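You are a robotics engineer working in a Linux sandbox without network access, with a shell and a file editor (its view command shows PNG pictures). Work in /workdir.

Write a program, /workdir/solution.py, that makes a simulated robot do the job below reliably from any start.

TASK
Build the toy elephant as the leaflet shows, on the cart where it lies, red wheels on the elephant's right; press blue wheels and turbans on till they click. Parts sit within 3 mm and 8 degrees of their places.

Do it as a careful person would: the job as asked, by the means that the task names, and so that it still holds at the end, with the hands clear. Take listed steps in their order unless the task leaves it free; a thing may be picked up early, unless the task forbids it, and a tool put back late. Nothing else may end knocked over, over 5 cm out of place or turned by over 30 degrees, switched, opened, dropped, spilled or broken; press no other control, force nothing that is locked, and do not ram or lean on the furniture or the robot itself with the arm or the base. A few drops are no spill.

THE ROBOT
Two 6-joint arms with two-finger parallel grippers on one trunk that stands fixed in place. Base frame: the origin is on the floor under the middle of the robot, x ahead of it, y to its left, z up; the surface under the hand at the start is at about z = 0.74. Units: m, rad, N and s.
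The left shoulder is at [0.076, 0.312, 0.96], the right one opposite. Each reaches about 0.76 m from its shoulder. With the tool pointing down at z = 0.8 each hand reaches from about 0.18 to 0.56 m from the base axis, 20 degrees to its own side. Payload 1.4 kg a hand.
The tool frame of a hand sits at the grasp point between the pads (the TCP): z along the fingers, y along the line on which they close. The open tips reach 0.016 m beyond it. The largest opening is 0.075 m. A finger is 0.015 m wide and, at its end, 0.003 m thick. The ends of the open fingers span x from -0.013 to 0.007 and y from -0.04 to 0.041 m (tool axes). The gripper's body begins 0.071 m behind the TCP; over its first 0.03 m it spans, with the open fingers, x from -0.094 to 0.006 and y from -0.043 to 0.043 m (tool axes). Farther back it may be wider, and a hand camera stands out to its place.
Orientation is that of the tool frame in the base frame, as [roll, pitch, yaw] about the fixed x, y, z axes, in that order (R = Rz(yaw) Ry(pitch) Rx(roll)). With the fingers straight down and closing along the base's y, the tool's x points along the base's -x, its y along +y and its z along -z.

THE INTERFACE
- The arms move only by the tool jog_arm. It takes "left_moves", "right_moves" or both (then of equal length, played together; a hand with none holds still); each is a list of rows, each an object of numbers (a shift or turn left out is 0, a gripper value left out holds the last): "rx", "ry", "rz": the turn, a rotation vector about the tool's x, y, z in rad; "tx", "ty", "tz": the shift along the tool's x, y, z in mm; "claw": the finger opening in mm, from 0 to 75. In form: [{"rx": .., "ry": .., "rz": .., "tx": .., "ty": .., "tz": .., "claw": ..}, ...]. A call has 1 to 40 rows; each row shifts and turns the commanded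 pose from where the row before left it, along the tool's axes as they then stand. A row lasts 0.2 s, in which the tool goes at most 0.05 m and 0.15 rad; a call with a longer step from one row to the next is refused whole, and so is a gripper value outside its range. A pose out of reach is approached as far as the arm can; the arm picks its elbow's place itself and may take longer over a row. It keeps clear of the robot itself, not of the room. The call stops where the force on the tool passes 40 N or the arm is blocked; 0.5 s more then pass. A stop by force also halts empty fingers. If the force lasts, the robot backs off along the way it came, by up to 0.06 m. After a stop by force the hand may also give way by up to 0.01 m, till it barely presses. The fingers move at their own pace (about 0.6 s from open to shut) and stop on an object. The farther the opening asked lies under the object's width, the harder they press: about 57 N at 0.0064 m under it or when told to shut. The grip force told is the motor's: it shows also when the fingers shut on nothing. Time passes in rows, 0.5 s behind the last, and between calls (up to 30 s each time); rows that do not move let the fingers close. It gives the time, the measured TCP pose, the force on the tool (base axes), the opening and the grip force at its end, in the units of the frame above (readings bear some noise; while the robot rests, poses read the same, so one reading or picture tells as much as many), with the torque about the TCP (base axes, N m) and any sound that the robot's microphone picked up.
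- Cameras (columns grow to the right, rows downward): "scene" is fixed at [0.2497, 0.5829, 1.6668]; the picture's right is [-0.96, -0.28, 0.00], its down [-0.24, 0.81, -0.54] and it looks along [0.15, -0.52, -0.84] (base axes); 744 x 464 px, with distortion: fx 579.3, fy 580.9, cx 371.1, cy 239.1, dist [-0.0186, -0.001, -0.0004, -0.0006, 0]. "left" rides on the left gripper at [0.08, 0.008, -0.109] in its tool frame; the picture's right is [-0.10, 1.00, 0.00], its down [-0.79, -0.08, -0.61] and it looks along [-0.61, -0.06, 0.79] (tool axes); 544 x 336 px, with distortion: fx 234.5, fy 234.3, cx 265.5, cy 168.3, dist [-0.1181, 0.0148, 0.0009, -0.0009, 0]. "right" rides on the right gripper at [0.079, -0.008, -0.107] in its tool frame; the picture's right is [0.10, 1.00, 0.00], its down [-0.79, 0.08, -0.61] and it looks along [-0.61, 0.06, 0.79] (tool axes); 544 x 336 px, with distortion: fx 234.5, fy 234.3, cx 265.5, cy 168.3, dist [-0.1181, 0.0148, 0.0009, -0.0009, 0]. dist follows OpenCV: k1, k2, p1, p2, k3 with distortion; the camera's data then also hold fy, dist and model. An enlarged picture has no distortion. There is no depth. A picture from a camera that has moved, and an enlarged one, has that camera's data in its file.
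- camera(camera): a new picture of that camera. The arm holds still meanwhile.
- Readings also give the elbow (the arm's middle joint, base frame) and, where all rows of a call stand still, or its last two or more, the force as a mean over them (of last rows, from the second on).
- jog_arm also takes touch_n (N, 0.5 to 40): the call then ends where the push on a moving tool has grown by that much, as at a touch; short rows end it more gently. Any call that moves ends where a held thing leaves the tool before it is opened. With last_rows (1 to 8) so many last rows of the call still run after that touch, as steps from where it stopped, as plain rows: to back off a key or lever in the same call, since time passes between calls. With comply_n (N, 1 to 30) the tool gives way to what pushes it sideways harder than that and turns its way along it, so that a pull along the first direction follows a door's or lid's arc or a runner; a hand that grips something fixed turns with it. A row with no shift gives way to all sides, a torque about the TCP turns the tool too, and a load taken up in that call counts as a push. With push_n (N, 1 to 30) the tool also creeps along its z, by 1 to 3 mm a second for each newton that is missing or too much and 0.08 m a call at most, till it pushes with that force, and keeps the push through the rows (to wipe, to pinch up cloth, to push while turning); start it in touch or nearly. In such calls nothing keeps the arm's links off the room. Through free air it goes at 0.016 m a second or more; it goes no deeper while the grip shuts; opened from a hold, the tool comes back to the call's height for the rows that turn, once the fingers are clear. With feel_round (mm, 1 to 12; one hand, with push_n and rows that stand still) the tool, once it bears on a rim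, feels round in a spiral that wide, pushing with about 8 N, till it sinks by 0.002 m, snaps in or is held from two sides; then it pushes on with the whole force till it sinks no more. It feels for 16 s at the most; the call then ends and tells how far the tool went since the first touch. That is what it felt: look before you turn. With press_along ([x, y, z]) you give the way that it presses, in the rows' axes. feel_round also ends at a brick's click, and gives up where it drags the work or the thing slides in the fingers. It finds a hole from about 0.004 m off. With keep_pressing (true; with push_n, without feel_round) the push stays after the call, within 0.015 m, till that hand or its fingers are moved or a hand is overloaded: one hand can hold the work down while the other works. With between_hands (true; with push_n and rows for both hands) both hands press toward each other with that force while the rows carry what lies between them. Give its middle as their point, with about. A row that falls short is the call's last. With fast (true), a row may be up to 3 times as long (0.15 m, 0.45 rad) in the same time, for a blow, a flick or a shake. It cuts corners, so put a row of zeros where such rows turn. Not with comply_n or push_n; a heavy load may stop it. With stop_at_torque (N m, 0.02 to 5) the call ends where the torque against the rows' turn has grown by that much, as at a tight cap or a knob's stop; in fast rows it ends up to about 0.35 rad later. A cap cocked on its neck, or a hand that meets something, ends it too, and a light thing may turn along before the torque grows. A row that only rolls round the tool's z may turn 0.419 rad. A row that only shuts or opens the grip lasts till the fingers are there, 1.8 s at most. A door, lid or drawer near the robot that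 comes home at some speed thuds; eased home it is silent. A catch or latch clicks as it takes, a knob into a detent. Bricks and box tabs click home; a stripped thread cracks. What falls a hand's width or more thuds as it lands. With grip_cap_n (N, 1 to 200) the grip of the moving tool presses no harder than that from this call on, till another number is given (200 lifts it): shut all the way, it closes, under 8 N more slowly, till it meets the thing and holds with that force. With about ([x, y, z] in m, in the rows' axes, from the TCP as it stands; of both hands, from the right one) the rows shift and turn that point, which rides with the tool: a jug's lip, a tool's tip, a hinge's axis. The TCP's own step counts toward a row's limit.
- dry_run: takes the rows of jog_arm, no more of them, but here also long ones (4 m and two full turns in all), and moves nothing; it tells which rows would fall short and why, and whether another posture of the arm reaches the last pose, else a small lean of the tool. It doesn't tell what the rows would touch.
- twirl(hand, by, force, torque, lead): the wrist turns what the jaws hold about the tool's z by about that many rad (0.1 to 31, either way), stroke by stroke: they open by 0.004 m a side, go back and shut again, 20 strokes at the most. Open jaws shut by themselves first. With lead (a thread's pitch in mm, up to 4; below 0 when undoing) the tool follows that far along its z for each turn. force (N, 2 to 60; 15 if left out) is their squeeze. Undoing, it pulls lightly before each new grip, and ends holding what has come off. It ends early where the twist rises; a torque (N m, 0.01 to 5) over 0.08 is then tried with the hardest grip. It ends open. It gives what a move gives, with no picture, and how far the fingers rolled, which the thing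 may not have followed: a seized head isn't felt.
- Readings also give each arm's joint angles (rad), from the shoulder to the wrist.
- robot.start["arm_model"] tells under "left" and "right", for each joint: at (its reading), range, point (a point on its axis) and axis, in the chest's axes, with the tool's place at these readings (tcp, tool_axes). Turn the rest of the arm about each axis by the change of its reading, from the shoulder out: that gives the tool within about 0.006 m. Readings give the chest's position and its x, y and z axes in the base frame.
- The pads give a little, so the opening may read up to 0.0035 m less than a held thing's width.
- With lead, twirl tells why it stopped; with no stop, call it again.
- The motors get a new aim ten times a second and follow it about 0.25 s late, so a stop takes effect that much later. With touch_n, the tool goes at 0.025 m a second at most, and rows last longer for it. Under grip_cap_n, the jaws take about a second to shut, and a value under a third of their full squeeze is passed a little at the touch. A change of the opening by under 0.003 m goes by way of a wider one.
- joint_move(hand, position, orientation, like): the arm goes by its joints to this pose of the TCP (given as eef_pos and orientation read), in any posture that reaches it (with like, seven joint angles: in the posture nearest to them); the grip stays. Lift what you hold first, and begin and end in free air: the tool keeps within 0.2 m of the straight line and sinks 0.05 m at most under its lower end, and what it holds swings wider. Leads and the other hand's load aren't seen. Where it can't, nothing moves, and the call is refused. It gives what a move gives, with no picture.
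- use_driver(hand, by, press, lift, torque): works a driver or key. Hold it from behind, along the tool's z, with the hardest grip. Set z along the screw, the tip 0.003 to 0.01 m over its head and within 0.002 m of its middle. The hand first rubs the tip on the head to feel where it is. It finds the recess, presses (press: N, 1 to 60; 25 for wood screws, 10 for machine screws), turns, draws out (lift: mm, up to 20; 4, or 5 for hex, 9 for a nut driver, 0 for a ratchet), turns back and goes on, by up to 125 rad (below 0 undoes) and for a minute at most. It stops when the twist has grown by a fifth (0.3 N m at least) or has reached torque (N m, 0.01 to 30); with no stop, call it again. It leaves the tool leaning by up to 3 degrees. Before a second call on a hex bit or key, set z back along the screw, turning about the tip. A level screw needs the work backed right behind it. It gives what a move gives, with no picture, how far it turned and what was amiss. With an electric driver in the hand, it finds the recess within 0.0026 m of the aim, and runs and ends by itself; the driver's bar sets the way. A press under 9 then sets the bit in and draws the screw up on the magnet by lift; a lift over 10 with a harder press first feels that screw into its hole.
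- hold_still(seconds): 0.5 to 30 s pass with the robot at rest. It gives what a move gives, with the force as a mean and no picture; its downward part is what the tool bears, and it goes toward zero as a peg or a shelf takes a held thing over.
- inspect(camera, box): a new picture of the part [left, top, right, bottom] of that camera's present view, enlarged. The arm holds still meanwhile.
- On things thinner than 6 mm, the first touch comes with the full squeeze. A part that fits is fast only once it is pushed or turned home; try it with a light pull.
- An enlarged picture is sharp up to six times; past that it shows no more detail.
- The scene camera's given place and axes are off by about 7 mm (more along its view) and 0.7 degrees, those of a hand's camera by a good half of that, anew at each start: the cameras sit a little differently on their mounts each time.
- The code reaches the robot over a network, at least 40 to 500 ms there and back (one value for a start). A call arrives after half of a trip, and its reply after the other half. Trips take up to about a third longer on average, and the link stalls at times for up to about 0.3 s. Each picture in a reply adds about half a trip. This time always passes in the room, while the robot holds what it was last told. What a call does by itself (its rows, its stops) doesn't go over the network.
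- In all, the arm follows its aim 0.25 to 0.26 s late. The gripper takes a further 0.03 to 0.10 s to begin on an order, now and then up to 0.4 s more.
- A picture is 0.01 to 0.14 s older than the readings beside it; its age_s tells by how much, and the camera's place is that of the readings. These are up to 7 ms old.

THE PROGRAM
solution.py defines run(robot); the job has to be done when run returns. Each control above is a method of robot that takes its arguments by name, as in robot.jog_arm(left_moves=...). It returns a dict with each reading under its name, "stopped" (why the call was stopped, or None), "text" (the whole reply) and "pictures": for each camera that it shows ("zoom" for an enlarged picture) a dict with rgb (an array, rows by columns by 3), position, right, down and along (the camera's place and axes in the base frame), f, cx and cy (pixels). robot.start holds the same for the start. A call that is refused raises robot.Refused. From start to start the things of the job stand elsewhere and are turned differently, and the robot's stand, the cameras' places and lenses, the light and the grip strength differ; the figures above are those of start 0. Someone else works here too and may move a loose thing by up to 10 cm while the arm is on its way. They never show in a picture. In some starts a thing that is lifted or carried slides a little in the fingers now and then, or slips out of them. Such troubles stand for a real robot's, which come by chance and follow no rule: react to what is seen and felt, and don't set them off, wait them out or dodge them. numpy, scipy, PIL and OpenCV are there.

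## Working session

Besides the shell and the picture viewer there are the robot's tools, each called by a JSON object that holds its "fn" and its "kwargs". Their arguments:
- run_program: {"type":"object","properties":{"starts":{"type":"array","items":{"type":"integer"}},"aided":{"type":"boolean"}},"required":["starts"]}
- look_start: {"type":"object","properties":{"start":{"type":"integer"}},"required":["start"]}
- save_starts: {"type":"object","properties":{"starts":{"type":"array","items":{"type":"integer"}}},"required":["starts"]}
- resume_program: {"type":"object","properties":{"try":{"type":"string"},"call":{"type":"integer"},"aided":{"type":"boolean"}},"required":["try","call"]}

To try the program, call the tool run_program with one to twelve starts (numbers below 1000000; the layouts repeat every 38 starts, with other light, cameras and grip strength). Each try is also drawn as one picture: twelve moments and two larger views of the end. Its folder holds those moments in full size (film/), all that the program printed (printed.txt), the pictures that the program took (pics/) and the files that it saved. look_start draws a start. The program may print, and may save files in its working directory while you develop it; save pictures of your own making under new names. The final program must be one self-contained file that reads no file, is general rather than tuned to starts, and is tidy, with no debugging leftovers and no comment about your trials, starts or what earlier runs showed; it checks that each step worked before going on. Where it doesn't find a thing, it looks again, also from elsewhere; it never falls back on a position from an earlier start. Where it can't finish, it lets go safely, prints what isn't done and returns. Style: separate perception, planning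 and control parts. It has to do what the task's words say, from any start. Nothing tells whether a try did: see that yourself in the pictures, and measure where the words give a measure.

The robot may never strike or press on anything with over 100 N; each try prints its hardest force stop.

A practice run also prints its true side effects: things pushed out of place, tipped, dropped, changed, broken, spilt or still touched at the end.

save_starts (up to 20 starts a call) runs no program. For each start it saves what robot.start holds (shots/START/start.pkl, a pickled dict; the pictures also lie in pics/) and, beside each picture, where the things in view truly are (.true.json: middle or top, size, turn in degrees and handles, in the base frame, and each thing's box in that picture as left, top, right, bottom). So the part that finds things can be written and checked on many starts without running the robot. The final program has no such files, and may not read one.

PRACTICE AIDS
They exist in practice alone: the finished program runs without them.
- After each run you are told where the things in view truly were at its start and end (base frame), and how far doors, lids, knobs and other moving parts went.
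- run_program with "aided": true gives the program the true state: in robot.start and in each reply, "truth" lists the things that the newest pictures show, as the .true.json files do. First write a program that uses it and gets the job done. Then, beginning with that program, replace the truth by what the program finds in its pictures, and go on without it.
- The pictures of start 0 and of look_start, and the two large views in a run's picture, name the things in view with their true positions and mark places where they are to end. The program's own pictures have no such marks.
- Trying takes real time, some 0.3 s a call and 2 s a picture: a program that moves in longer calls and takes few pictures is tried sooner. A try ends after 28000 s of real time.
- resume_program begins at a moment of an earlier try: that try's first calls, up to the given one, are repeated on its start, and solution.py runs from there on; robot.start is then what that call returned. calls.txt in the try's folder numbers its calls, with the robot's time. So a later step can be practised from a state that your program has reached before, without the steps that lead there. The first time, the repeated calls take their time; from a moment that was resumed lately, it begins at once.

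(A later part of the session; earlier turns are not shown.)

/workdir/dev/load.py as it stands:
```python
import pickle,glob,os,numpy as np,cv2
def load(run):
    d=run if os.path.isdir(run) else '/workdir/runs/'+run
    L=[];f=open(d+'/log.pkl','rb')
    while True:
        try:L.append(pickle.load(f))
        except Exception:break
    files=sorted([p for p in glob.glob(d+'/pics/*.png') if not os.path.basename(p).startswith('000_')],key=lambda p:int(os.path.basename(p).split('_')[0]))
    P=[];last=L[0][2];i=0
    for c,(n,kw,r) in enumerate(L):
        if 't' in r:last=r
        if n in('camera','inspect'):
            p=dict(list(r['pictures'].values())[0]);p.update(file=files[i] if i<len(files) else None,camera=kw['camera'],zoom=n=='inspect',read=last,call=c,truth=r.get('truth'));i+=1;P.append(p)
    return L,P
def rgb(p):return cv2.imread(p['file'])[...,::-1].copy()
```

```bash
cd /workdir && cat src/f_world.py
```

```text
# ======================================================================
# Perception: the hands, the cameras and the parts, and how to find them
# ======================================================================

FAINT, SEEN, SURE = 0.3, 0.48, 0.66
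ON_TABLE = variances((1, 1, 0.05), (0.1, 0.1, 3))
SLIGHTLY, GUESSED, DISPLACED = variances(0.15, 0.2), variances(0.5, 1), variances(3, 5)


def camera_pose(data):
    u, _, v = np.linalg.svd(np.column_stack([data["right"], data["down"], data["along"]]))
    return pose(1000 * np.array(data["position"]), u @ v)


def tool_reading(reply, hand):
    return pose(1000 * np.array(reply[hand + "_eef_pos"]),
                Rotation.from_euler("xyz", reply[hand + "_orientation"]).as_matrix())


class Body(list):
    """(shape, pose) pairs; `misread` takes them to where the robot's own readings put them."""

    def __init__(self, pieces, misread=pose()):
        super().__init__(pieces)
        self.misread = misread


class Camera(Frame):
    def __init__(self, robot, name, belief, T, covariance, parent=None):
        super().__init__(belief, T, covariance, parent)
        self.robot, self.name = robot, name
        self.first = Picture(robot.start["pictures"][name], self)

    def shoot(self):
        return Picture(self.robot.camera(camera=self.name)["pictures"][self.name], self)

    def box(self, point, radius):
        """The part of the view that holds this ball, or None if it lies outside."""
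        seen, size = apply(inv(self.pose), point), self.first.size
        middle = self.first.project(seen)
        if seen[2] < 30 or not self.first.contains(middle):
            return None
        half = np.clip(radius * self.first.focal[0] / seen[2] / size[1], 1 / 12, 1 / 2) * size
        middle = np.clip(middle, half, size - half)
        return [int(round(v)) for v in (*(middle - half), *(middle + half))]

    def zoom(self, point, radius):
        box = self.box(point, radius)
        return box and Picture(self.robot.inspect(camera=self.name, box=box)["pictures"]["zoom"], self)


class Hand(Frame):
    """The true tool frame of an arm, with all that rides on it; `engaged` is its stance while it is close to the work."""

    def __init__(self, robot, name, belief):
        self.name, self.kinematics = name, Kinematics(name)
        self.linkage = Linkage(belief, self.kinematics)
        super().__init__(belief, pose((0.4, 0, -1)), variances(0.4, 0.1), self.linkage, hand_shape(SIDE[name]))
        mount = inv(tool_reading(robot.start, name)) @ camera_pose(robot.start["pictures"][name])
        self.camera = Camera(robot, name, belief, mount, variances(3.2, 0.25), self)
        self.fingers = [Fixed(pose(), self, shape) for shape in FINGERS.values()]
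        self.links = [Fixed(pose(), None, shape) for shape in LINKS]
        self.opening, self.held, self.engaged = 75.0, None, None

    def read(self, q, sense, opening):
        self.linkage.read(q, sense)
        self.opening = opening
        for finger, side in zip(self.fingers, FINGERS):
            finger.T = pose(side * opening / 2 * Y)
        for link, T in zip(self.links, self.link_poses(q)):
            link.T = T

    def joints(self, T):
        """About what the joints read when the tool is truly at this pose, or at each of these."""
        errors = self.linkage.errors
        return self.kinematics.inverse(inv(self.linkage.base(errors)) @ T @ inv(self.T)) - errors[:6]

    def exact_joints(self, T):
        q, linkage = self.joints(T), self.linkage
        return q + linkage.errors[:6] - linkage.bend(linkage.errors, self.kinematics.gravity(q)) - linkage.slack

    def tool_at(self, q):
        errors = self.linkage.errors
        return self.linkage.base(errors) @ self.kinematics.forward(q + errors[:6]) @ self.T

    def margin(self, T):
        return self.kinematics.margin(self.joints(T))

    def link_poses(self, q):
        errors = self.linkage.errors
        base, (_, points, axes) = self.linkage.base(errors), self.kinematics.chain(q + errors[:6])
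        return [base @ pose(a, tool_axes(b - a, axes[1])) for a, b in zip(points[1:4], points[2:5])]

    def body(self, T, opening, laden=False):
        """The fingers, the hand, the arm's links and, if `laden`, the held part, with the tool at T."""
        q = self.joints(T)
        fingers = [(shape, T @ pose(side * opening / 2 * Y)) for side, shape in FINGERS.items()]
        load = [(self.held.kind.hulls, T @ self.held.T)] if laden and self.held else []
        return Body([*fingers, (self.shape, T), *zip(LINKS, self.link_poses(q)), *load], self.kinematics.forward(q) @ inv(T))


class Holder(Fixed):
    def __init__(self, bench, shape):
        super().__init__(pose(), bench, shape)
        self.points = surface_points(shape, 4)


class Part(Frame):
    """It is `known` while its pose is; once fitted it has a `site`, and is `approved` when found to sit well there."""

    def __init__(self, belief, kind, parent, T=None, covariance=ON_TABLE):
        super().__init__(belief, pose() if T is None else T, covariance, parent, kind.shape)
        self.kind, self.points, self.known = kind, kind.points, T is not None
        self.site, self.approved = None, False

    @property
    def centre(self):
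        return apply(self.pose, self.kind.centre)

    @property
    def doubt(self):
        return max(self.spread(self.kind.centre + end * self.kind.radius * Z) for end in (-0.7, 0.7))


class World:
    """All that is believed about the room. The frame `bench` carries the holders and whatever lies on the table."""

    def __init__(self, robot):
        belief = self.belief = Belief()
        self.hands = {name: Hand(robot, name, belief) for name in HANDS}
        self.scene = Camera(robot, "scene", belief, camera_pose(robot.start["pictures"]["scene"]), variances(7, 0.6))
        self.cameras = [self.scene, *(hand.camera for hand in self.hands.values())]
        self.bench = Frame(belief, pose(), variances(0, 0))
        self.holders = [Holder(self.bench, shape) for shape in holder_shapes()]
        self.cart = Part(belief, CART, self.bench, pose(), variances((0.5, 0.5, 0.05), (0.05, 0.05, 0.4)))
        self.parts = [Part(belief, kind, self.bench, T, variances((0.5, 0.5, 0.2), 0.7)) for kind, T in RACKED]
        self.parts += [Part(belief, kind, self.bench) for kind in LOOSE_KINDS]
        self.leaflet = Frame(belief, pose((220, -10, 0)), variances((25, 60, 1), (0, 0.3, 5)), self.bench, [LEAFLET])
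        self.screens = [self.leaflet, Fixed(pose(), None, TRUNK)]

    def things(self):
        roots = [part for part in (self.cart, *self.parts) if part.known and part.site is None]
        return [*self.holders, *(kin for part in roots for kin in self.family(part))]

    def missing(self):
        return [part for part in self.parts if not part.known]

    def spares(self):
        return [part for part in self.parts if part.known and part.parent is self.bench]

    def present(self):
        arms = [frame for hand in self.hands.values() for frame in (hand, *hand.fingers, *hand.links)]
        return [*self.things(), *self.screens, *arms]

    def other(self, hand):
        return next(other for other in self.hands.values() if other is not hand)

    def part_at(self, site):
        """The part that fills a site; the cart is the base of all, and what has clicked goes with its base."""
        if site is None:
            return self.cart
        base = self.part_at(site.base)
        return next((part for part in self.parts if part.parent is base and (part.site is site or site.clicks)), None)

    def count_fitted(self, part, site):
        """Counts a part as fitted. One that has clicked is home beyond doubt, though its base may have given way."""
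        base = self.part_at(site.base)
        part.hand_to(base, variances(*site.play))
        part.site, part.approved = site, site.clicks
        if site.clicks:
            part.T = part.kind.nearest(site.T, part.T)
            base.loosen(variances(*site.base.play))

    def unfit(self, part):
        """Counts a part as a spare one again."""
        part.hand_to(self.bench, 4 * SLIGHTLY)
        part.site, part.approved = None, False

    def lose(self, part):
        """Counts a part as missing, and with it all that merely stood on it."""
        for child in self.parts:
            if child.parent is part and not child.site.clicks:
                self.lose(child)
        self.unfit(part)
        part.known = False

    def lies_loose(self, thing):
        """Is this a spare part that doesn't sit in a rack?"""
        return thing in self.parts and thing.parent is self.bench and all(
            apart(kind.nearest(T, thing.T), thing.T) > 12 for kind, T in RACKED if kind is thing.kind)

    def free_racks(self, kind):
        return [T for racked, T in RACKED if racked is kind and all(
            norm(gap(part.pose, self.bench.pose @ T)[:3]) > 30
            for part in self.parts if part.known and part.parent is self.bench)]

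    def goal(self, site):
        """Where the part of a site belongs, as the toy stands now."""
        base = self.part_at(site.base)
        return (self.goal(site.base) if base is None else base.pose) @ site.T

    def stage(self, picture):
        stage = Stage(picture, picture.mount.pose, [(frame.shape, frame.pose) for frame in self.present()])
        if picture.gain is None:
            stage.expose()
        return stage

    def in_sight(self, camera, part):
        """The share of a part that a camera should see."""
        if camera.box(part.centre, 1) is None:
            return 0.0
        points, present = part.kind.points, self.present()
        rays = unit(apply(part.pose, points[::len(points) // 40]) - camera.pose[:3, 3])
        stage = Stage(None, camera.pose, [(frame.shape, frame.pose) for frame in present])
        return float(np.mean(stage.cast(rays)[0] == present.index(part)))

    def family(self, part):
        """A part with all that has been fitted to it."""
        return [part, *(kin for child in self.parts if child.parent is part for kin in self.family(child))]

    def fit(self, pictures, sought=()):
        """Fits all known things; the sought ones may be well off, and are searched for in the first picture."""
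        things = self.things()
        steady = [thing for thing in things if thing not in sought and not isinstance(thing.parent, Hand)]
        searches = [(picture, steady) for picture in pictures] + [(pictures[0], sought)]
        return self.belief.fit(pictures, self.present(), things, searches)

    def observe(self, pictures):
        fit = self.fit(pictures)
        if any(o.support > SEEN and len(o.points) > 25 for _, o, _ in fit.views):
            self.belief.adopt(fit)
        return fit

    def trial(self, part, pictures, stray, guess=None):
        """A fit that allows the part this much more covariance, around a guessed pose if one is given."""
        prior, T = self.belief.P.copy(), part.T
        part.loosen(stray)
        part.T = T if guess is None else guess
        fit = self.fit(pictures, self.family(part))
        fit.x[part.slots] = gap(nudged(part.T, fit.x[part.slots]), T)
        self.belief.P, part.T = prior, T
        return fit

    def follow(self, part, pictures, strays, guesses=(), least=SEEN):
        """Refits a part, allowing it the least of these covariances that explains the pictures; is it there?

        Other guesses of its pose are tried first, and each picture that dissents gets its turn to lead the search.
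        """
        if not pictures:
            return False
        family = self.family(part)

        def better(fit, rival):
            return rival if rival.accord(*family) > fit.accord(*family) + 0.02 else fit

        trials = [self.trial(part, pictures, GUESSED, T) for T in guesses if apart(T, part.T) > 2.5]
        best = reduce(better, trials + [self.trial(part, pictures, stray) for stray in strays])
        for outline in best.outlines(part):
            if outline.picture is not pictures[0] and outline.support < SEEN and len(outline.points) > 12:
                reordered = sorted(pictures, key=lambda picture: picture is not outline.picture)
                best = better(best, self.trial(part, reordered, strays[-1]))
        if self.lies_loose(part):
            best = self.best_roll(part, pictures, best)
        if best.best_support(part) < least or best.refutes(part):
            return False
        self.belief.adopt(best)
        return True

    def best_roll(self, part, pictures, best):
        """The best fit of a part that might lie on another face; the usual one has the benefit of the doubt."""
        found = nudged(part.T, best.x[part.slots])
        for T in (found @ roll for roll in part.kind.rolls):
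            rival = self.trial(part, pictures, ON_TABLE, T)
            more, lead = np.subtract(rival.tally(part), best.tally(part))
            if more > 0 and lead > (-0.1 if T[2, 2] > 0.9 else 0.13):
                best = rival
        return best

    def find_bench(self, picture):
        """Searches a picture for the cart and the racks around it."""
        spots, rated = np.array(list(product(np.arange(-50, 50, 8), repeat=2))), []
        for middle in product(np.arange(300, 601, 100), np.arange(-200, 301, 100)):
            self.bench.put(pose((*middle, TABLE)), variances(0, 0), None)
            picture.gain = None
            outlines = self.stage(picture).outlines(range(len(self.things()))).values()
            steps = np.c_[spots, np.zeros((len(spots), 4))]
            scores = sum((o.rate(steps, o.T[:3, 3], 2 + 3 * o.scale, 30) for o in outlines), np.zeros(len(steps)))
            rated.append((scores.max(), *(middle + spots[scores.argmax()])))
        for _, x, y in sorted(rated, reverse=True)[:3]:
            self.bench.put(pose((x, y, TABLE)), variances((12, 12, 1), (0.1, 0.1, 2)), None)
            picture.gain = None
            fit = self.fit([picture])
            if fit.support(*self.things()) > SEEN and fit.count(*self.things()) > 150:
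                self.belief.adopt(fit)
                return True
        return False

    def align(self, frames, picture):
        """Searches a picture for frames that move as one, and refits them alone; were they found?"""
        fit = self.belief.fit([picture], self.present(), frames, [(picture, frames)])
        if fit.support(*frames) > SEEN:
            self.belief.adopt(fit)
        return fit.support(*frames) > SEEN

    def patches(self, picture, kind):
        """Patches of a kind's paint that no known thing explains: (place on the bench, rays), likeliest first."""
        stage, eye = self.stage(picture), picture.mount.pose[:3, 3]
        tint = np.max([picture.tinted(paint) for paint in kind.paints], 0)
        rows, columns = np.nonzero(tint)
        rays = picture.sight(np.c_[columns, rows])
        height = apply(self.bench.pose @ kind.rests[0][0], kind.centre)[2]
        distances = (height - eye[2]) / np.minimum(rays[:, 2], -0.01)
        spots = apply(inv(self.bench.pose), eye + rays * distances[:, None])[:, :2]
        free = ((WORK_AREA[0] < spots) & (spots < WORK_AREA[1])).all(1)
        free[free] = stage.cast(rays[free])[0] < 0
        mask = np.zeros(tint.shape, np.uint8)
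        mask[rows[free], columns[free]] = 1
        mask &= cv2.blur(mask.astype(np.float32), (3, 3)) > 0.5
        labels = (cv2.connectedComponents(cv2.dilate(mask, np.ones((5, 5))))[1] * mask)[rows, columns]
        found = []
        for label in np.flatnonzero(np.bincount(labels, minlength=1)[1:] >= 8) + 1:
            i = np.flatnonzero(labels == label)
            size = norm(distances[i]) / picture.focal[0] / kind.radius
            if 0.2 < size < 3.5:
                thin, long = np.linalg.eigvalsh(np.cov(rows[i], columns[i])) + 0.1
                merit = 3 * tint[rows[i], columns[i]].mean() - abs(np.log(size)) - 0.3 * np.log(long / thin)
                found.append((merit, spots[i].mean(0), rays[i[::len(i) // 60 + 1]]))
        return [(spot, rays) for _, spot, rays in sorted(found, key=lambda item: -item[0])]

    def guesses(self, part, picture, spot, rest, period):
        """Poses on the bench near a spot in which the part would best fit a picture, with their scores."""
        self.stage(picture)
        kind, bench, rated = part.kind, self.bench.pose, []
        near = [(thing.shape, thing.pose) for thing in self.present()]
        stray = variances((3 + 0.2 * kind.radius) * (X + Y), 10 * (period > 1) * Z)
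        for yaw in np.arange(0, period - 0.01, 22.5 * DEG):
            T = bench @ pose((*spot, 0), rz(yaw)) @ rest
            outline = Stage(picture, picture.mount.pose, [(part.shape, T), *near]).outlines([0], 80).get(0)
            if outline is not None and len(outline.points) > 25:
                pivot = apply(T, kind.centre)
                step, score = best_nudge([outline], pivot, stray, 120)
                rated.append((score, inv(bench) @ shifted(turn(step[3:], pivot) @ T, step[:3])))
        return sorted(rated, key=lambda item: -item[0])

    def find(self, part, picture, rests, most=4):
        """Looks for a part in a wide picture, and takes the likeness that enlarged ones bear out best."""
        likenesses = []
        for spot, rays in self.patches(picture, part.kind)[:most]:
            likenesses += self.likenesses(part, picture, spot, rays, rests)
            if any(merit > SURE for merit, _, _ in likenesses):
                break
        if likenesses:
            _, fit, T = max(likenesses, key=lambda item: item[0])
            part.put(T, 4 * ON_TABLE, self.bench)
            part.known = True
            self.belief.adopt(fit)
        return part.known

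    def likenesses(self, part, picture, spot, rays, rests):
        """(merit, fit, pose) for each pose in which a missing part would explain a patch."""
        kind, found = part.kind, []
        close = picture.mount.zoom(apply(self.bench.pose @ pose((*spot, 0)) @ rests[0][0], kind.centre), kind.radius + 20)
        rated = [self.guesses(part, close, spot, *rest) for rest in rests if close]
        for score, T in (guess for guesses in rated for guess in guesses[:3 if len(rests) == 1 else 2]):
            part.put(T, 4 * ON_TABLE, self.bench)
            part.known = True
            if score > 0.2 and np.mean(self.stage(picture).cast(rays)[0] >= 0) > 0.55:
                fit = self.fit([close])
                foreign = any(zone.distance(apply(T, kind.centre[None]))[0] < 10 for zone in NEIGHBOURS)
                if fit.best_support(part) > (SURE if foreign else SEEN):
                    found.append((fit.best_support(part) - 0.08 * (kind.rest_like(T) is not kind.rests[0]), fit, T))
            part.known = False
        return found

    def unexplained(self, picture, kind):
        """Which pixels show a kind's paint where another colour of the table or the kit is due."""
        stage, hues = self.stage(picture), picture.toned(0.7)[..., :3]
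        mask = np.any([picture.tinted(paint) for paint in kind.paints], 0)
        owners, due = stage.cast(picture.sight(np.argwhere(mask)[:, ::-1]))
        usual, *sought = (np.linalg.norm(hues[mask] - tone(np.minimum(colour * picture.gain, 255))[..., :3], axis=1)
                          for colour in (due, *0.8 * COLOURS[kind.paints]))
        mask[mask] = (owners < len(self.things())) & (np.min(sought, 0) + 0.2 < usual)
        return mask

    def sightings(self, kind, point):
        """Yields the spots in the air round a point where two cameras or more see a kind's paint unexplained."""
        grid = point + np.moveaxis(np.mgrid[-180:181:6, -150:151:6, 3:230:6], 0, -1).reshape(61, -1, 3)
        votes = []
        for picture in [camera.shoot() for camera in self.cameras]:
            eye = picture.mount.pose
            blur = 0.4 * kind.radius * picture.focal[0] / norm(point - eye[:3, 3])
            density = cv2.GaussianBlur(self.unexplained(picture, kind).astype(np.float32), (0, 0), blur)
            pixels = picture.project(apply(inv(eye), grid))
            votes.append(lookup(density, pixels) * picture.contains(pixels))
        least, second, most = np.sort(votes, 0)
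        merit = np.sqrt(second * most) * (1 + least)
        while merit.max() > 0.12:
            spot = grid[merit == merit.max()][0]
            merit[np.linalg.norm(grid - spot, axis=2) < kind.radius + 10] = 0
            yield spot

    def find_anyhow(self, part, spot):
        """Looks from all sides for a missing part that lies near a spot in any attitude; is it there?"""
        kind, rated = part.kind, []
        pictures = [picture for camera in self.cameras if (picture := camera.zoom(spot, 1.3 * kind.radius + 20))]
        near, stray = [(thing.shape, thing.pose) for thing in self.present()], variances(2 + 0.15 * kind.radius, 11)
        for picture in pictures:
            self.stage(picture)
        for R in kind.attitudes():
            T = pose(spot - R @ kind.points.mean(0), R)
            outlines = [outline for picture in pictures for outline in
                        Stage(picture, picture.mount.pose, [(part.shape, T), *near]).outlines([0], 50).values()]
            if len(outlines) > 1:
                step, score = best_nudge(outlines, spot, stray, 120)
                rated.append((score, inv(self.bench.pose) @ shifted(turn(step[3:], spot) @ T, step[:3])))
        fits = []
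        part.known = True
        for _, T in sorted(rated, key=lambda item: -item[0])[:8]:
            part.put(T, DISPLACED, self.bench)
            fits.append((self.fit(pictures, [part]), T))
        fit, T = max(fits, key=lambda item: item[0].accord(part), default=(None, None))
        part.known = fit is not None and fit.support(part) > SEEN and fit.count(part) > 60
        if part.known:
            part.T = T
            self.belief.adopt(fit)
        return part.known
```

```bash
cd /workdir && for r in 037_start201 037_start203 037_start209 037_start233; do echo "== $r"; grep -n -i "parasol" runs/$r/trace.txt | grep -v "follow\|next_carry\|view" | cut -c1-190 | tail -22; done; cat dev/tr.sh
```

```text
== 037_start201
2:[6]  find -> parasol True scene  [ 348.7 -182.   775.8] up-0.63
342:[645] ADVANCE parasol t=996 real=1493 cpu=145
347:[650] take parasol <left c0.8 z[0.72, -0.47, -0.51] x[-0.4  0.3 -0.9] at[ 335.  -181.3  783.8] o26>
351:[664] bring <parasol 3.8 to parasol>
354:[670] insert <left c2.7 z[-0.01, -0.94, -0.34] x[-0.  -0.3  0.9] at[433.3  88.1 943.7] o13> parasol
368:[697]  inspect -> parasol 1.15 [-0.3 -0.   0.3] [0.1 4.2 0. ]
369:[697] ## Setback at the parasol: it doesn't sit in its place
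395:[725]  inspect -> parasol 1.13 [-0.3  0.1  0.2] [0.1 4.1 0. ]
396:[725] ADVANCE parasol t=1167 real=1727 cpu=179
400:[728] take parasol <left c0.1 z[0.23, -0.17, -0.96] x[-0.8  0.5 -0.3] at[436.3  79.5 971.4] o74>
404:[744] bring <parasol 0.8 to parasol>
407:[749] insert <left c0.2 z[0.08, -0.33, -0.94] x[-0.2  0.9 -0.3] at[432.7  80.4 970.8] o74> parasol
417:[766]  inspect -> parasol 0.04 [-0.2 -0.  -0. ] [-0.1  0.  -0. ]
488:[885]  inspect -> parasol 0.02 [-0.1 -0.   0.1] [-0.   0.1 -0. ]
543:[959]  inspect -> parasol 0.04 [0.  0.1 0.1] [0.  0.1 0. ]
== 037_start203
2:[7]  find -> parasol True scene  [ 438.5 -110.2  775.7] up-0.63
333:[645] ADVANCE parasol t=974 real=1482 cpu=154
336:[646] take parasol <right c0.0 z[0.01, 0.0, -1.0] x[-1.  -0.1 -0. ] at[ 408.2 -117.3  799.2] o26>
340:[666] bring <parasol 6.1 to [ 332.2 -158.6  808.5]>
344:[676] ADVANCE parasol t=1016 real=1539 cpu=161
348:[679] take parasol <right c0.4 z[-0.33, 0.41, -0.85] x[-0.8  0.4  0.5] at[ 380.4 -193.1  769.4] o74>
352:[695] bring <parasol 4.0 to parasol>
355:[700] insert <right c3.1 z[0.25, 0.95, 0.17] x[ 0.   0.2 -1. ] at[481.5  76.1 963.3] o74> parasol
369:[728]  inspect -> parasol 0.97 [-0.3 -0.1  0.3] [-2.3  2.7 -0. ]
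370:[728] ## Setback at the parasol: it doesn't sit in its place
392:[748]  inspect -> parasol 0.99 [-0.3 -0.1  0.1] [-2.2  2.8 -0. ]
393:[748] ADVANCE parasol t=1157 real=1731 cpu=186
398:[752] take parasol <left c0.2 z[0.44, -0.17, -0.88] x[-0.9  0.2 -0.5] at[482.9  87.1 970.7] o74>
402:[775] bring <parasol 0.9 to parasol>
405:[781] insert <left c0.2 z[0.51, -0.01, -0.86] x[-0.9 -0.  -0.5] at[479.7  83.5 973.6] o74> parasol
423:[820]  inspect -> parasol 0.84 [-0.2 -0.3  0. ] [-3.1  0.7 -0. ]
424:[820] ## Setback at the parasol: it doesn't sit in its place
444:[835]  inspect -> parasol 0.83 [-0.2 -0.2 -0.1] [-2.9  0.8 -0. ]
521:[944]  inspect -> parasol 0.91 [-0.3 -0.3 -0.3] [-3.3  1.1 -0. ]
== 037_start209
2:[6]  find -> parasol True scene  [ 515.5 -279.7  775.9] up-0.63
306:[644] ADVANCE parasol t=930 real=1433 cpu=132
309:[645] take parasol <right c0.0 z[-0.0, -0.02, -1.0] x[-0.2 -1.   0. ] at[ 517.2 -282.   784.9] o26>
313:[659] bring <parasol 5.9 to [ 450.4 -274.7  808.3]>
317:[670] ADVANCE parasol t=971 real=1488 cpu=137
320:[671] take parasol <right c0.2 z[-0.08, -0.48, -0.88] x[-0.1 -0.9  0.5] at[ 446.8 -215.1  769.2] o74>
324:[683] bring <parasol 3.6 to parasol>
327:[687] insert <right c2.8 z[0.26, 0.95, 0.17] x[ 0.   0.2 -1. ] at[439.1  75.1 963.6] o74> parasol
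340:[717]  inspect -> parasol 0.74 [ 0.4 -0.6  0.2] [-2.2 -2.3 -0. ]
408:[839]  inspect -> parasol 1.02 [ 0.6 -0.3  0.2] [-2.2 -3.6  0. ]
413:[842] ADVANCE parasol t=1242 real=1946 cpu=185
416:[843] take parasol <left c0.1 z[0.36, 0.13, -0.92] x[-0.8 -0.5 -0.4] at[433.5  82.6 970.8] o74>
420:[859] bring <parasol 0.7 to parasol>
423:[864] insert <left c0.1 z[0.35, -0.0, -0.94] x[-0.9 -0.  -0.3] at[437.9  81.2 971.7] o74> parasol
433:[881]  inspect -> parasol 0.10 [-0.3  0.  -0.2] [0.2 0.1 0. ]
453:[903]  inspect -> parasol 0.10 [-0.3  0.  -0.1] [0.2 0.1 0. ]
== 037_start233
2:[6]  find -> parasol True scene  [ 566.6 -274.6  775.9] up-0.63
384:[720] ADVANCE parasol t=1074 real=1646 cpu=186
388:[722] take parasol <right c0.1 z[0.36, -0.02, -0.93] x[-0.9  0.  -0.4] at[ 552.  -277.4  798.5] o26>
392:[740] bring <parasol 6.6 to [ 442.3 -305.7  808.3]>
396:[752] ADVANCE parasol t=1114 real=1706 cpu=193
401:[758] take parasol <right c0.2 z[-0.06, -0.48, -0.88] x[-0.1 -0.9  0.5] at[ 437.2 -246.4  769.3] o74>
405:[774] bring <parasol 3.8 to parasol>
408:[780] insert <right c3.1 z[0.48, 0.86, 0.17] x[ 0.1  0.1 -1. ] at[426.6  31.2 964. ] o74> parasol
423:[807]  inspect -> parasol 0.84 [ 0.4 -0.  -0.1] [ 2.8 -0.7  0. ]
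424:[807] ## Setback at the parasol: it doesn't sit in its place
448:[832]  inspect -> parasol 0.75 [ 0.4  0.2 -0.1] [ 2.7 -0.5  0. ]
519:[955]  inspect -> parasol 0.79 [ 0.3  0.2 -0.1] [ 2.8 -0.9  0. ]
#!/bin/bash
# tr.sh RUN from to [width]
awk -v a=$2 -v b=$3 '/^\[/{n=substr($1,2)+0; if(n>=a&&n<=b)print}' /workdir/runs/$1/trace.txt | sed -E "s/ +/ /g; s/\[ /[/g" | cut -c1-${4:-200}
```

```bash
cd /workdir && cat dev/calls.py; dev/tr.sh 037_start203 781 822 220; python dev/calls.py 037_start203 left 795 820
```

```text
from load import *
import sys
np.set_printoptions(precision=1,suppress=True,linewidth=200)
L,P=load(sys.argv[1]);h=sys.argv[2]
for c in range(int(sys.argv[3]),int(sys.argv[4])+1):
    n,kw,r=L[c]
    if n=='jog_arm' and h+'_moves' in kw:
        rows=kw[h+'_moves']
        print(c,len(rows),np.array([sum(x.get(k,0) for x in rows) for k in('tx','ty','tz')]),np.array(r[h+'_eef_pos'])*1e3,np.degrees(r[h+'_joint angles'] if h+'_joint angles' in r else r[h+'_joints'])[[0,1,3,4,5,6]],r[h+'_contact_force'],r[h+'_gripper_width'],[ (t['centre'],t.get('yaw'),t.get('tilt')) for t in r.get('truth') or [] if len(sys.argv)>5 and sys.argv[5] in t['name']])
[781] follow -> parasol True l0.77x157 s0.88x66 / l0.77x155 s0.87x66 err sd[0.17, 0.15, 0.21] inhand[38.4 0.6 71.3][-0.505, -0.011, -0.863] w54.5
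[781] insert <left c0.2 z[0.51, -0.01, -0.86] x[-0.9 -0. -0.5] at[479.7 83.5 973.6] o74> parasol
[782] view -> right True [41.3 -232.8 152.9]
[785] follow -> parasol True l0.79x154 r0.86x100 s0.90x65 / l0.79x152 r0.85x100 s0.90x66 err sd[0.12, 0.13, 0.14] inhand[38.4 0.7 71.4][-0.505, -0.011, -0.863] w54.5
[786] settle -> None 21.0 d=24.4 lat[0.4 -0.8 0. ] F[0.8 0. 0.1]
[788] settle -> None 16.0 d=15.2 lat[-0.1 -0.6 0. ] F[-4.8 2.7 -2.8]
[791] follow -> parasol True l0.78x145 r0.81x118 s0.90x65 / l0.77x146 r0.78x117 s0.89x67 err sd[0.12, 0.13, 0.14] inhand[38.4 0.7 71.3][-0.504, -0.011, -0.864] w54.5
[792] settle -> None 16.0 d=14.4 lat[-0.5 -0.1 -0. ] F[5.2 -2.5 2.5]
[795] follow -> parasol True l0.77x145 r0.83x119 s0.91x67 / l0.77x146 r0.84x120 s0.90x64 err sd[0.12, 0.13, 0.14] inhand[38.3 0.8 71.4][-0.504, -0.012, -0.863] w54.5
[797] settle -> None 16.0 d=16.7 lat[-0.2 -0.8 0. ] F[3.5 -2.4 1.2]
[800] follow -> parasol True l0.76x148 r0.80x117 s0.88x66 / l0.76x146 r0.81x116 s0.89x66 err sd[0.12, 0.13, 0.14] inhand[38.3 0.8 71.3][-0.504, -0.011, -0.864] w54.5
[801] settle -> None 14.5 d=15.1 lat[-0.2 0.1 -0. ] F[5.9 -3.3 2.3]
[804] feed -> True 0.0 d=-0.5 lat[-0.4 -0.4 0. ] F[1.1 -0.6 0.3]
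[804] settle -> None -0.5 d=-0.5 lat[-0.4 -0.4 0. ] F[1.1 -0.6 0.3]
[810] follow -> parasol True l0.84x135 r0.84x158 s0.83x104 / l0.83x139 r0.83x158 s0.85x105 err sd[0.14, 0.21, 0.14]
[812] view -> left True [-168. 60.6 177.1]
[815] follow -> parasol True l0.77x147 s0.82x108 l0.76x113 / l0.78x147 s0.83x111 l0.76x114 err sd[0.18, 0.19, 0.2]
[817] view -> right True [-28.4 -176. 179.4]
[820] follow -> parasol True r0.81x160 s0.66x141 r0.80x122 / r0.81x160 s0.66x136 r0.79x120 err sd[0.12, 0.2, 0.15]
[820] inspect -> parasol 0.84 [-0.2 -0.3 0. ] [-3.1 0.7 -0. ]
[820] ## Setback at the parasol: it doesn't sit in its place
796 1 [-2.9  0.7 -1.8] [485.7  79.1 989. ] [ 29.5  29.2  68.   54.5 102.9  27.7] [-0.3, 0.1, 0.2] 0.0545 []
797 1 [-1.  -0.3 -2.1] [485.6  78.3 992.4] [ 29.6  29.1  67.3  55.  102.9  27.6] [3.5, -2.4, 1.2] 0.0545 []
801 1 [3.3 1.  6.2] [486.   79.4 990.5] [ 29.4  29.1  67.9  54.5 102.9  27.6] [5.9, -3.3, 2.3] 0.0545 []
802 3 [ 2.7 -0.3  4.6] [485.9  78.6 985.8] [ 29.5  29.   69.   53.4 102.9  27.7] [0.4, -0.1, 0.2] 0.0545 []
803 3 [2.5 0.5 4.2] [485.6  79.  977.4] [ 29.6  28.9  71.   51.7 103.1  27.6] [1.4, -0.7, 0.3] 0.0545 []
804 3 [ 2.7 -0.2  4.5] [486.   78.7 974.9] [ 29.5  29.   71.6  51.1 102.9  27.6] [1.1, -0.6, 0.3] 0.0545 []
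805 2 [-0.8 -0.2 -1.3] [485.9  78.8 974.9] [ 29.5  28.9  71.6  51.1 102.9  27.6] [-1.0, 0.9, -1.0] 0.0545 []
806 2 [0 0 0] [485.6  77.9 976.9] [ 29.6  29.   71.2  51.4 102.9  27.6] [-2.0, 1.8, -0.2] 0.0735 []
807 13 [-24.8  -1.3 -42. ] [ 485.9   79.3 1026.8] [ 29.4  30.6  57.2  63.2 102.8  27.5] [-2.7, 1.7, -1.1] 0.0735 []
812 9 [ 20.7  15.2 -54.9] [ 443.3  100.5 1059.2] [27.1 21.5 62.4 67.3 92.3 12.5] [1.1, -0.7, 1.2] 0.0735 []
816 28 [142.8 577.2 -18.7] [ 145.2  521.4 1002.5] [-68.9 -14.7 111.9  64.5  90.2   0.6] [0.9, 1.5, 1.0] 0.0735 []
```

```bash
cd /workdir && dev/tr.sh 037_start233 780 808 220; python dev/calls.py 037_start233 right 792 807;  dev/tr.sh 037_start201 670 698 220; python dev/calls.py 037_start201 left 684 697
```

```text
[780] follow -> parasol True r0.82x155 l0.81x131 s0.87x61 / r0.83x155 l0.81x131 s0.87x61 err sd[0.12, 0.19, 0.12] inhand[71.4 -0.3 -6.1][-0.985, 0.004, 0.17] w53.9
[780] insert <right c3.1 z[0.48, 0.86, 0.17] x[0.1 0.1 -1. ] at[426.6 31.2 964. ] o74> parasol
[781] view -> left True [-172.7 62.8 120.1]
[784] follow -> parasol True r0.74x155 l0.74x75 s0.86x60 / r0.76x157 l0.76x75 s0.86x63 err sd[0.13, 0.15, 0.11] inhand[71.4 -0.3 -5.9][-0.986, 0.005, 0.169] w53.9
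[784] settle -> None 21.0 d=24.3 lat[-0.1 0.7 -0. ] F[-1.1 -1.1 0.8]
[785] settle -> None 16.0 d=15.3 lat[0.4 -0.2 0. ] F[0.7 0.1 0.9]
[788] follow -> parasol True r0.72x147 l0.78x91 s0.84x60 / r0.70x145 l0.79x95 s0.83x63 err sd[0.15, 0.15, 0.12] inhand[71.4 -0.2 -5.8][-0.986, 0.005, 0.168] w53.9
[788] settle -> None 14.5 d=15.6 lat[0.2 0. 0. ] F[0.7 0.1 0.9]
[790] stir -> None 0.0 d=-0.6 lat[-1.3 -1.5 0. ] F[0.6 0.1 0.6]
[790] feed -> True 0.0 d=-0.6 lat[-1.3 -1.5 0. ] F[0.6 0.1 0.6]
[791] settle -> None -0.6 d=-0.5 lat[0.3 0. 0. ] F[-0.2 -0.3 0.7]
[796] follow -> parasol True r0.73x160 l0.82x142 / r0.72x160 l0.81x143 err sd[0.21, 0.18, 0.14]
[799] view -> left True [-167.8 60. 177.6]
[802] follow -> parasol True l0.78x147 s0.83x150 l0.76x105 / l0.79x148 s0.84x148 l0.75x104 err sd[0.18, 0.17, 0.17]
[805] view -> right True [31.2 -177.1 177.8]
[807] follow -> parasol True r0.87x159 r0.78x107 / r0.85x157 r0.79x107 err sd[0.17, 0.28, 0.22]
[807] inspect -> parasol 0.84 [0.4 -0. -0.1] [2.8 -0.7 0. ]
[807] ## Setback at the parasol: it doesn't sit in its place
792 2 [-2.5 -0.9  1.1] [454.1  31.1 948.7] [ 31.7  31.8 132.5 -81.4  64.8   6.3] [-0.6, -0.6, -0.3] 0.0539 []
793 2 [0 0 0] [453.5  31.6 950.6] [ 31.7  31.8 132.5 -81.8  64.7   6.2] [-0.4, -0.7, 1.1] 0.0739 []
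794 11 [-47.    2.2   6.5] [454.3  32.  993.8] [ 31.7  23.1 131.3 -72.   64.7   6.1] [-0.5, 0.6, 0.1] 0.0739 []
797 40 [ -47.1 -507.6 -305. ] [ 282.9 -494.3 1001.9] [-42.9 -25.7 128.2  32.8  89.    9. ] [0.0, 0.5, -1.0] 0.0739 []
798 22 [  58.7 -259.9  -34.9] [  31.7 -506.6  996.6] [-94.6 -16.1 113.8  69.5  95.4   5.1] [0.4, 0.3, -0.4] 0.0739 []
804 40 [-624.5  266.   135.7] [ 428.   -63.8 1051. ] [ 30.1  17.9  70.5  70.5  68.6 -95.8] [-2.3, -2.7, -3.0] 0.0739 []
805 3 [-8.8 -2.8  3.8] [ 424.3  -53.8 1050.3] [ 31.4  18.6  69.8  70.7  68.4 -96.4] [-1.2, -1.1, -0.4] 0.0739 []
[670] follow -> parasol True l0.86x138 s0.85x122 / l0.86x139 s0.83x120 err sd[0.17, 0.24, 0.21] inhand[-44.6 -0.1 27. ][0.938, 0.0, -0.347] w6.7
[670] insert <left c2.7 z[-0.01, -0.94, -0.34] x[-0. -0.3 0.9] at[433.3 88.1 943.7] o13> parasol
[671] view -> right True [-31.3 -182. 122.7]
[674] follow -> parasol True l0.85x132 r0.79x111 s0.83x121 / l0.86x136 r0.79x111 s0.83x121 err sd[0.13, 0.2, 0.14] inhand[-44.7 -0.1 27. ][0.938, -0.0, -0.347] w6.7
[675] settle -> None 21.0 d=20.9 lat[-0.3 -0.7 -0. ] F[0.4 0.2 0.7]
[676] settle -> None 16.0 d=15.9 lat[0.5 0.7 0. ] F[-3.1 -1.3 0. ]
[679] follow -> parasol True l0.86x140 r0.78x124 s0.83x118 / l0.85x142 r0.80x122 s0.83x121 err sd[0.12, 0.19, 0.14] inhand[-44.8 -0. 27.1][0.938, -0.0, -0.347] w6.7
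[679] settle -> None 14.5 d=15.8 lat[0.1 -0.1 0. ] F[-3.1 -1.3 0. ]
[682] feed -> True 0.0 d=-0.2 lat[0.2 -0.2 0. ] F[-1.9 0.2 0.7]
[682] settle -> None -0.2 d=-0.2 lat[0.2 -0.2 0. ] F[-1.9 0.2 0.7]
[688] follow -> parasol True r0.83x160 l0.88x160 s0.84x121 / r0.84x160 l0.88x160 s0.84x121 err sd[0.13, 0.22, 0.13]
[690] view -> left True [-175.8 -0.5 178.6]
[692] follow -> parasol True l0.84x143 l0.84x115 / l0.85x145 l0.85x110 err sd[0.29, 0.2, 0.23]
[694] view -> right True [30.7 -175.6 179. ]
[697] follow -> parasol True r0.86x160 s0.85x112 r0.79x114 / r0.85x160 s0.81x114 r0.79x115 err sd[0.15, 0.24, 0.18]
[697] inspect -> parasol 1.15 [-0.3 -0. 0.3] [0.1 4.2 0. ]
[697] ## Setback at the parasol: it doesn't sit in its place
684 2 [0 0 0] [426.1  87.9 950.9] [  6.3  28.3 114.   17.7  20.9 107.5] [0.2, 0.6, -0.8] 0.0125 []
685 14 [ -4.8  -3.2 -54.9] [427.4 140.  965.9] [ -1.7  30.8 104.3  47.1  20.1  84. ] [-3.2, -1.6, -0.2] 0.0125 []
690 35 [108.4  12.4   7.8] [ 387.3   67.5 1070.8] [ 38.3  12.8  71.9  67.5 107.1  42.5] [3.5, -1.7, 2.3] 0.0125 []
693 25 [-10.8 532.7  60.1] [ 187.3  507.9 1008.9] [-58.4 -16.5 112.3  62.3  89.6  -2.1] [1.3, 0.5, 0.9] 0.0125 []
```

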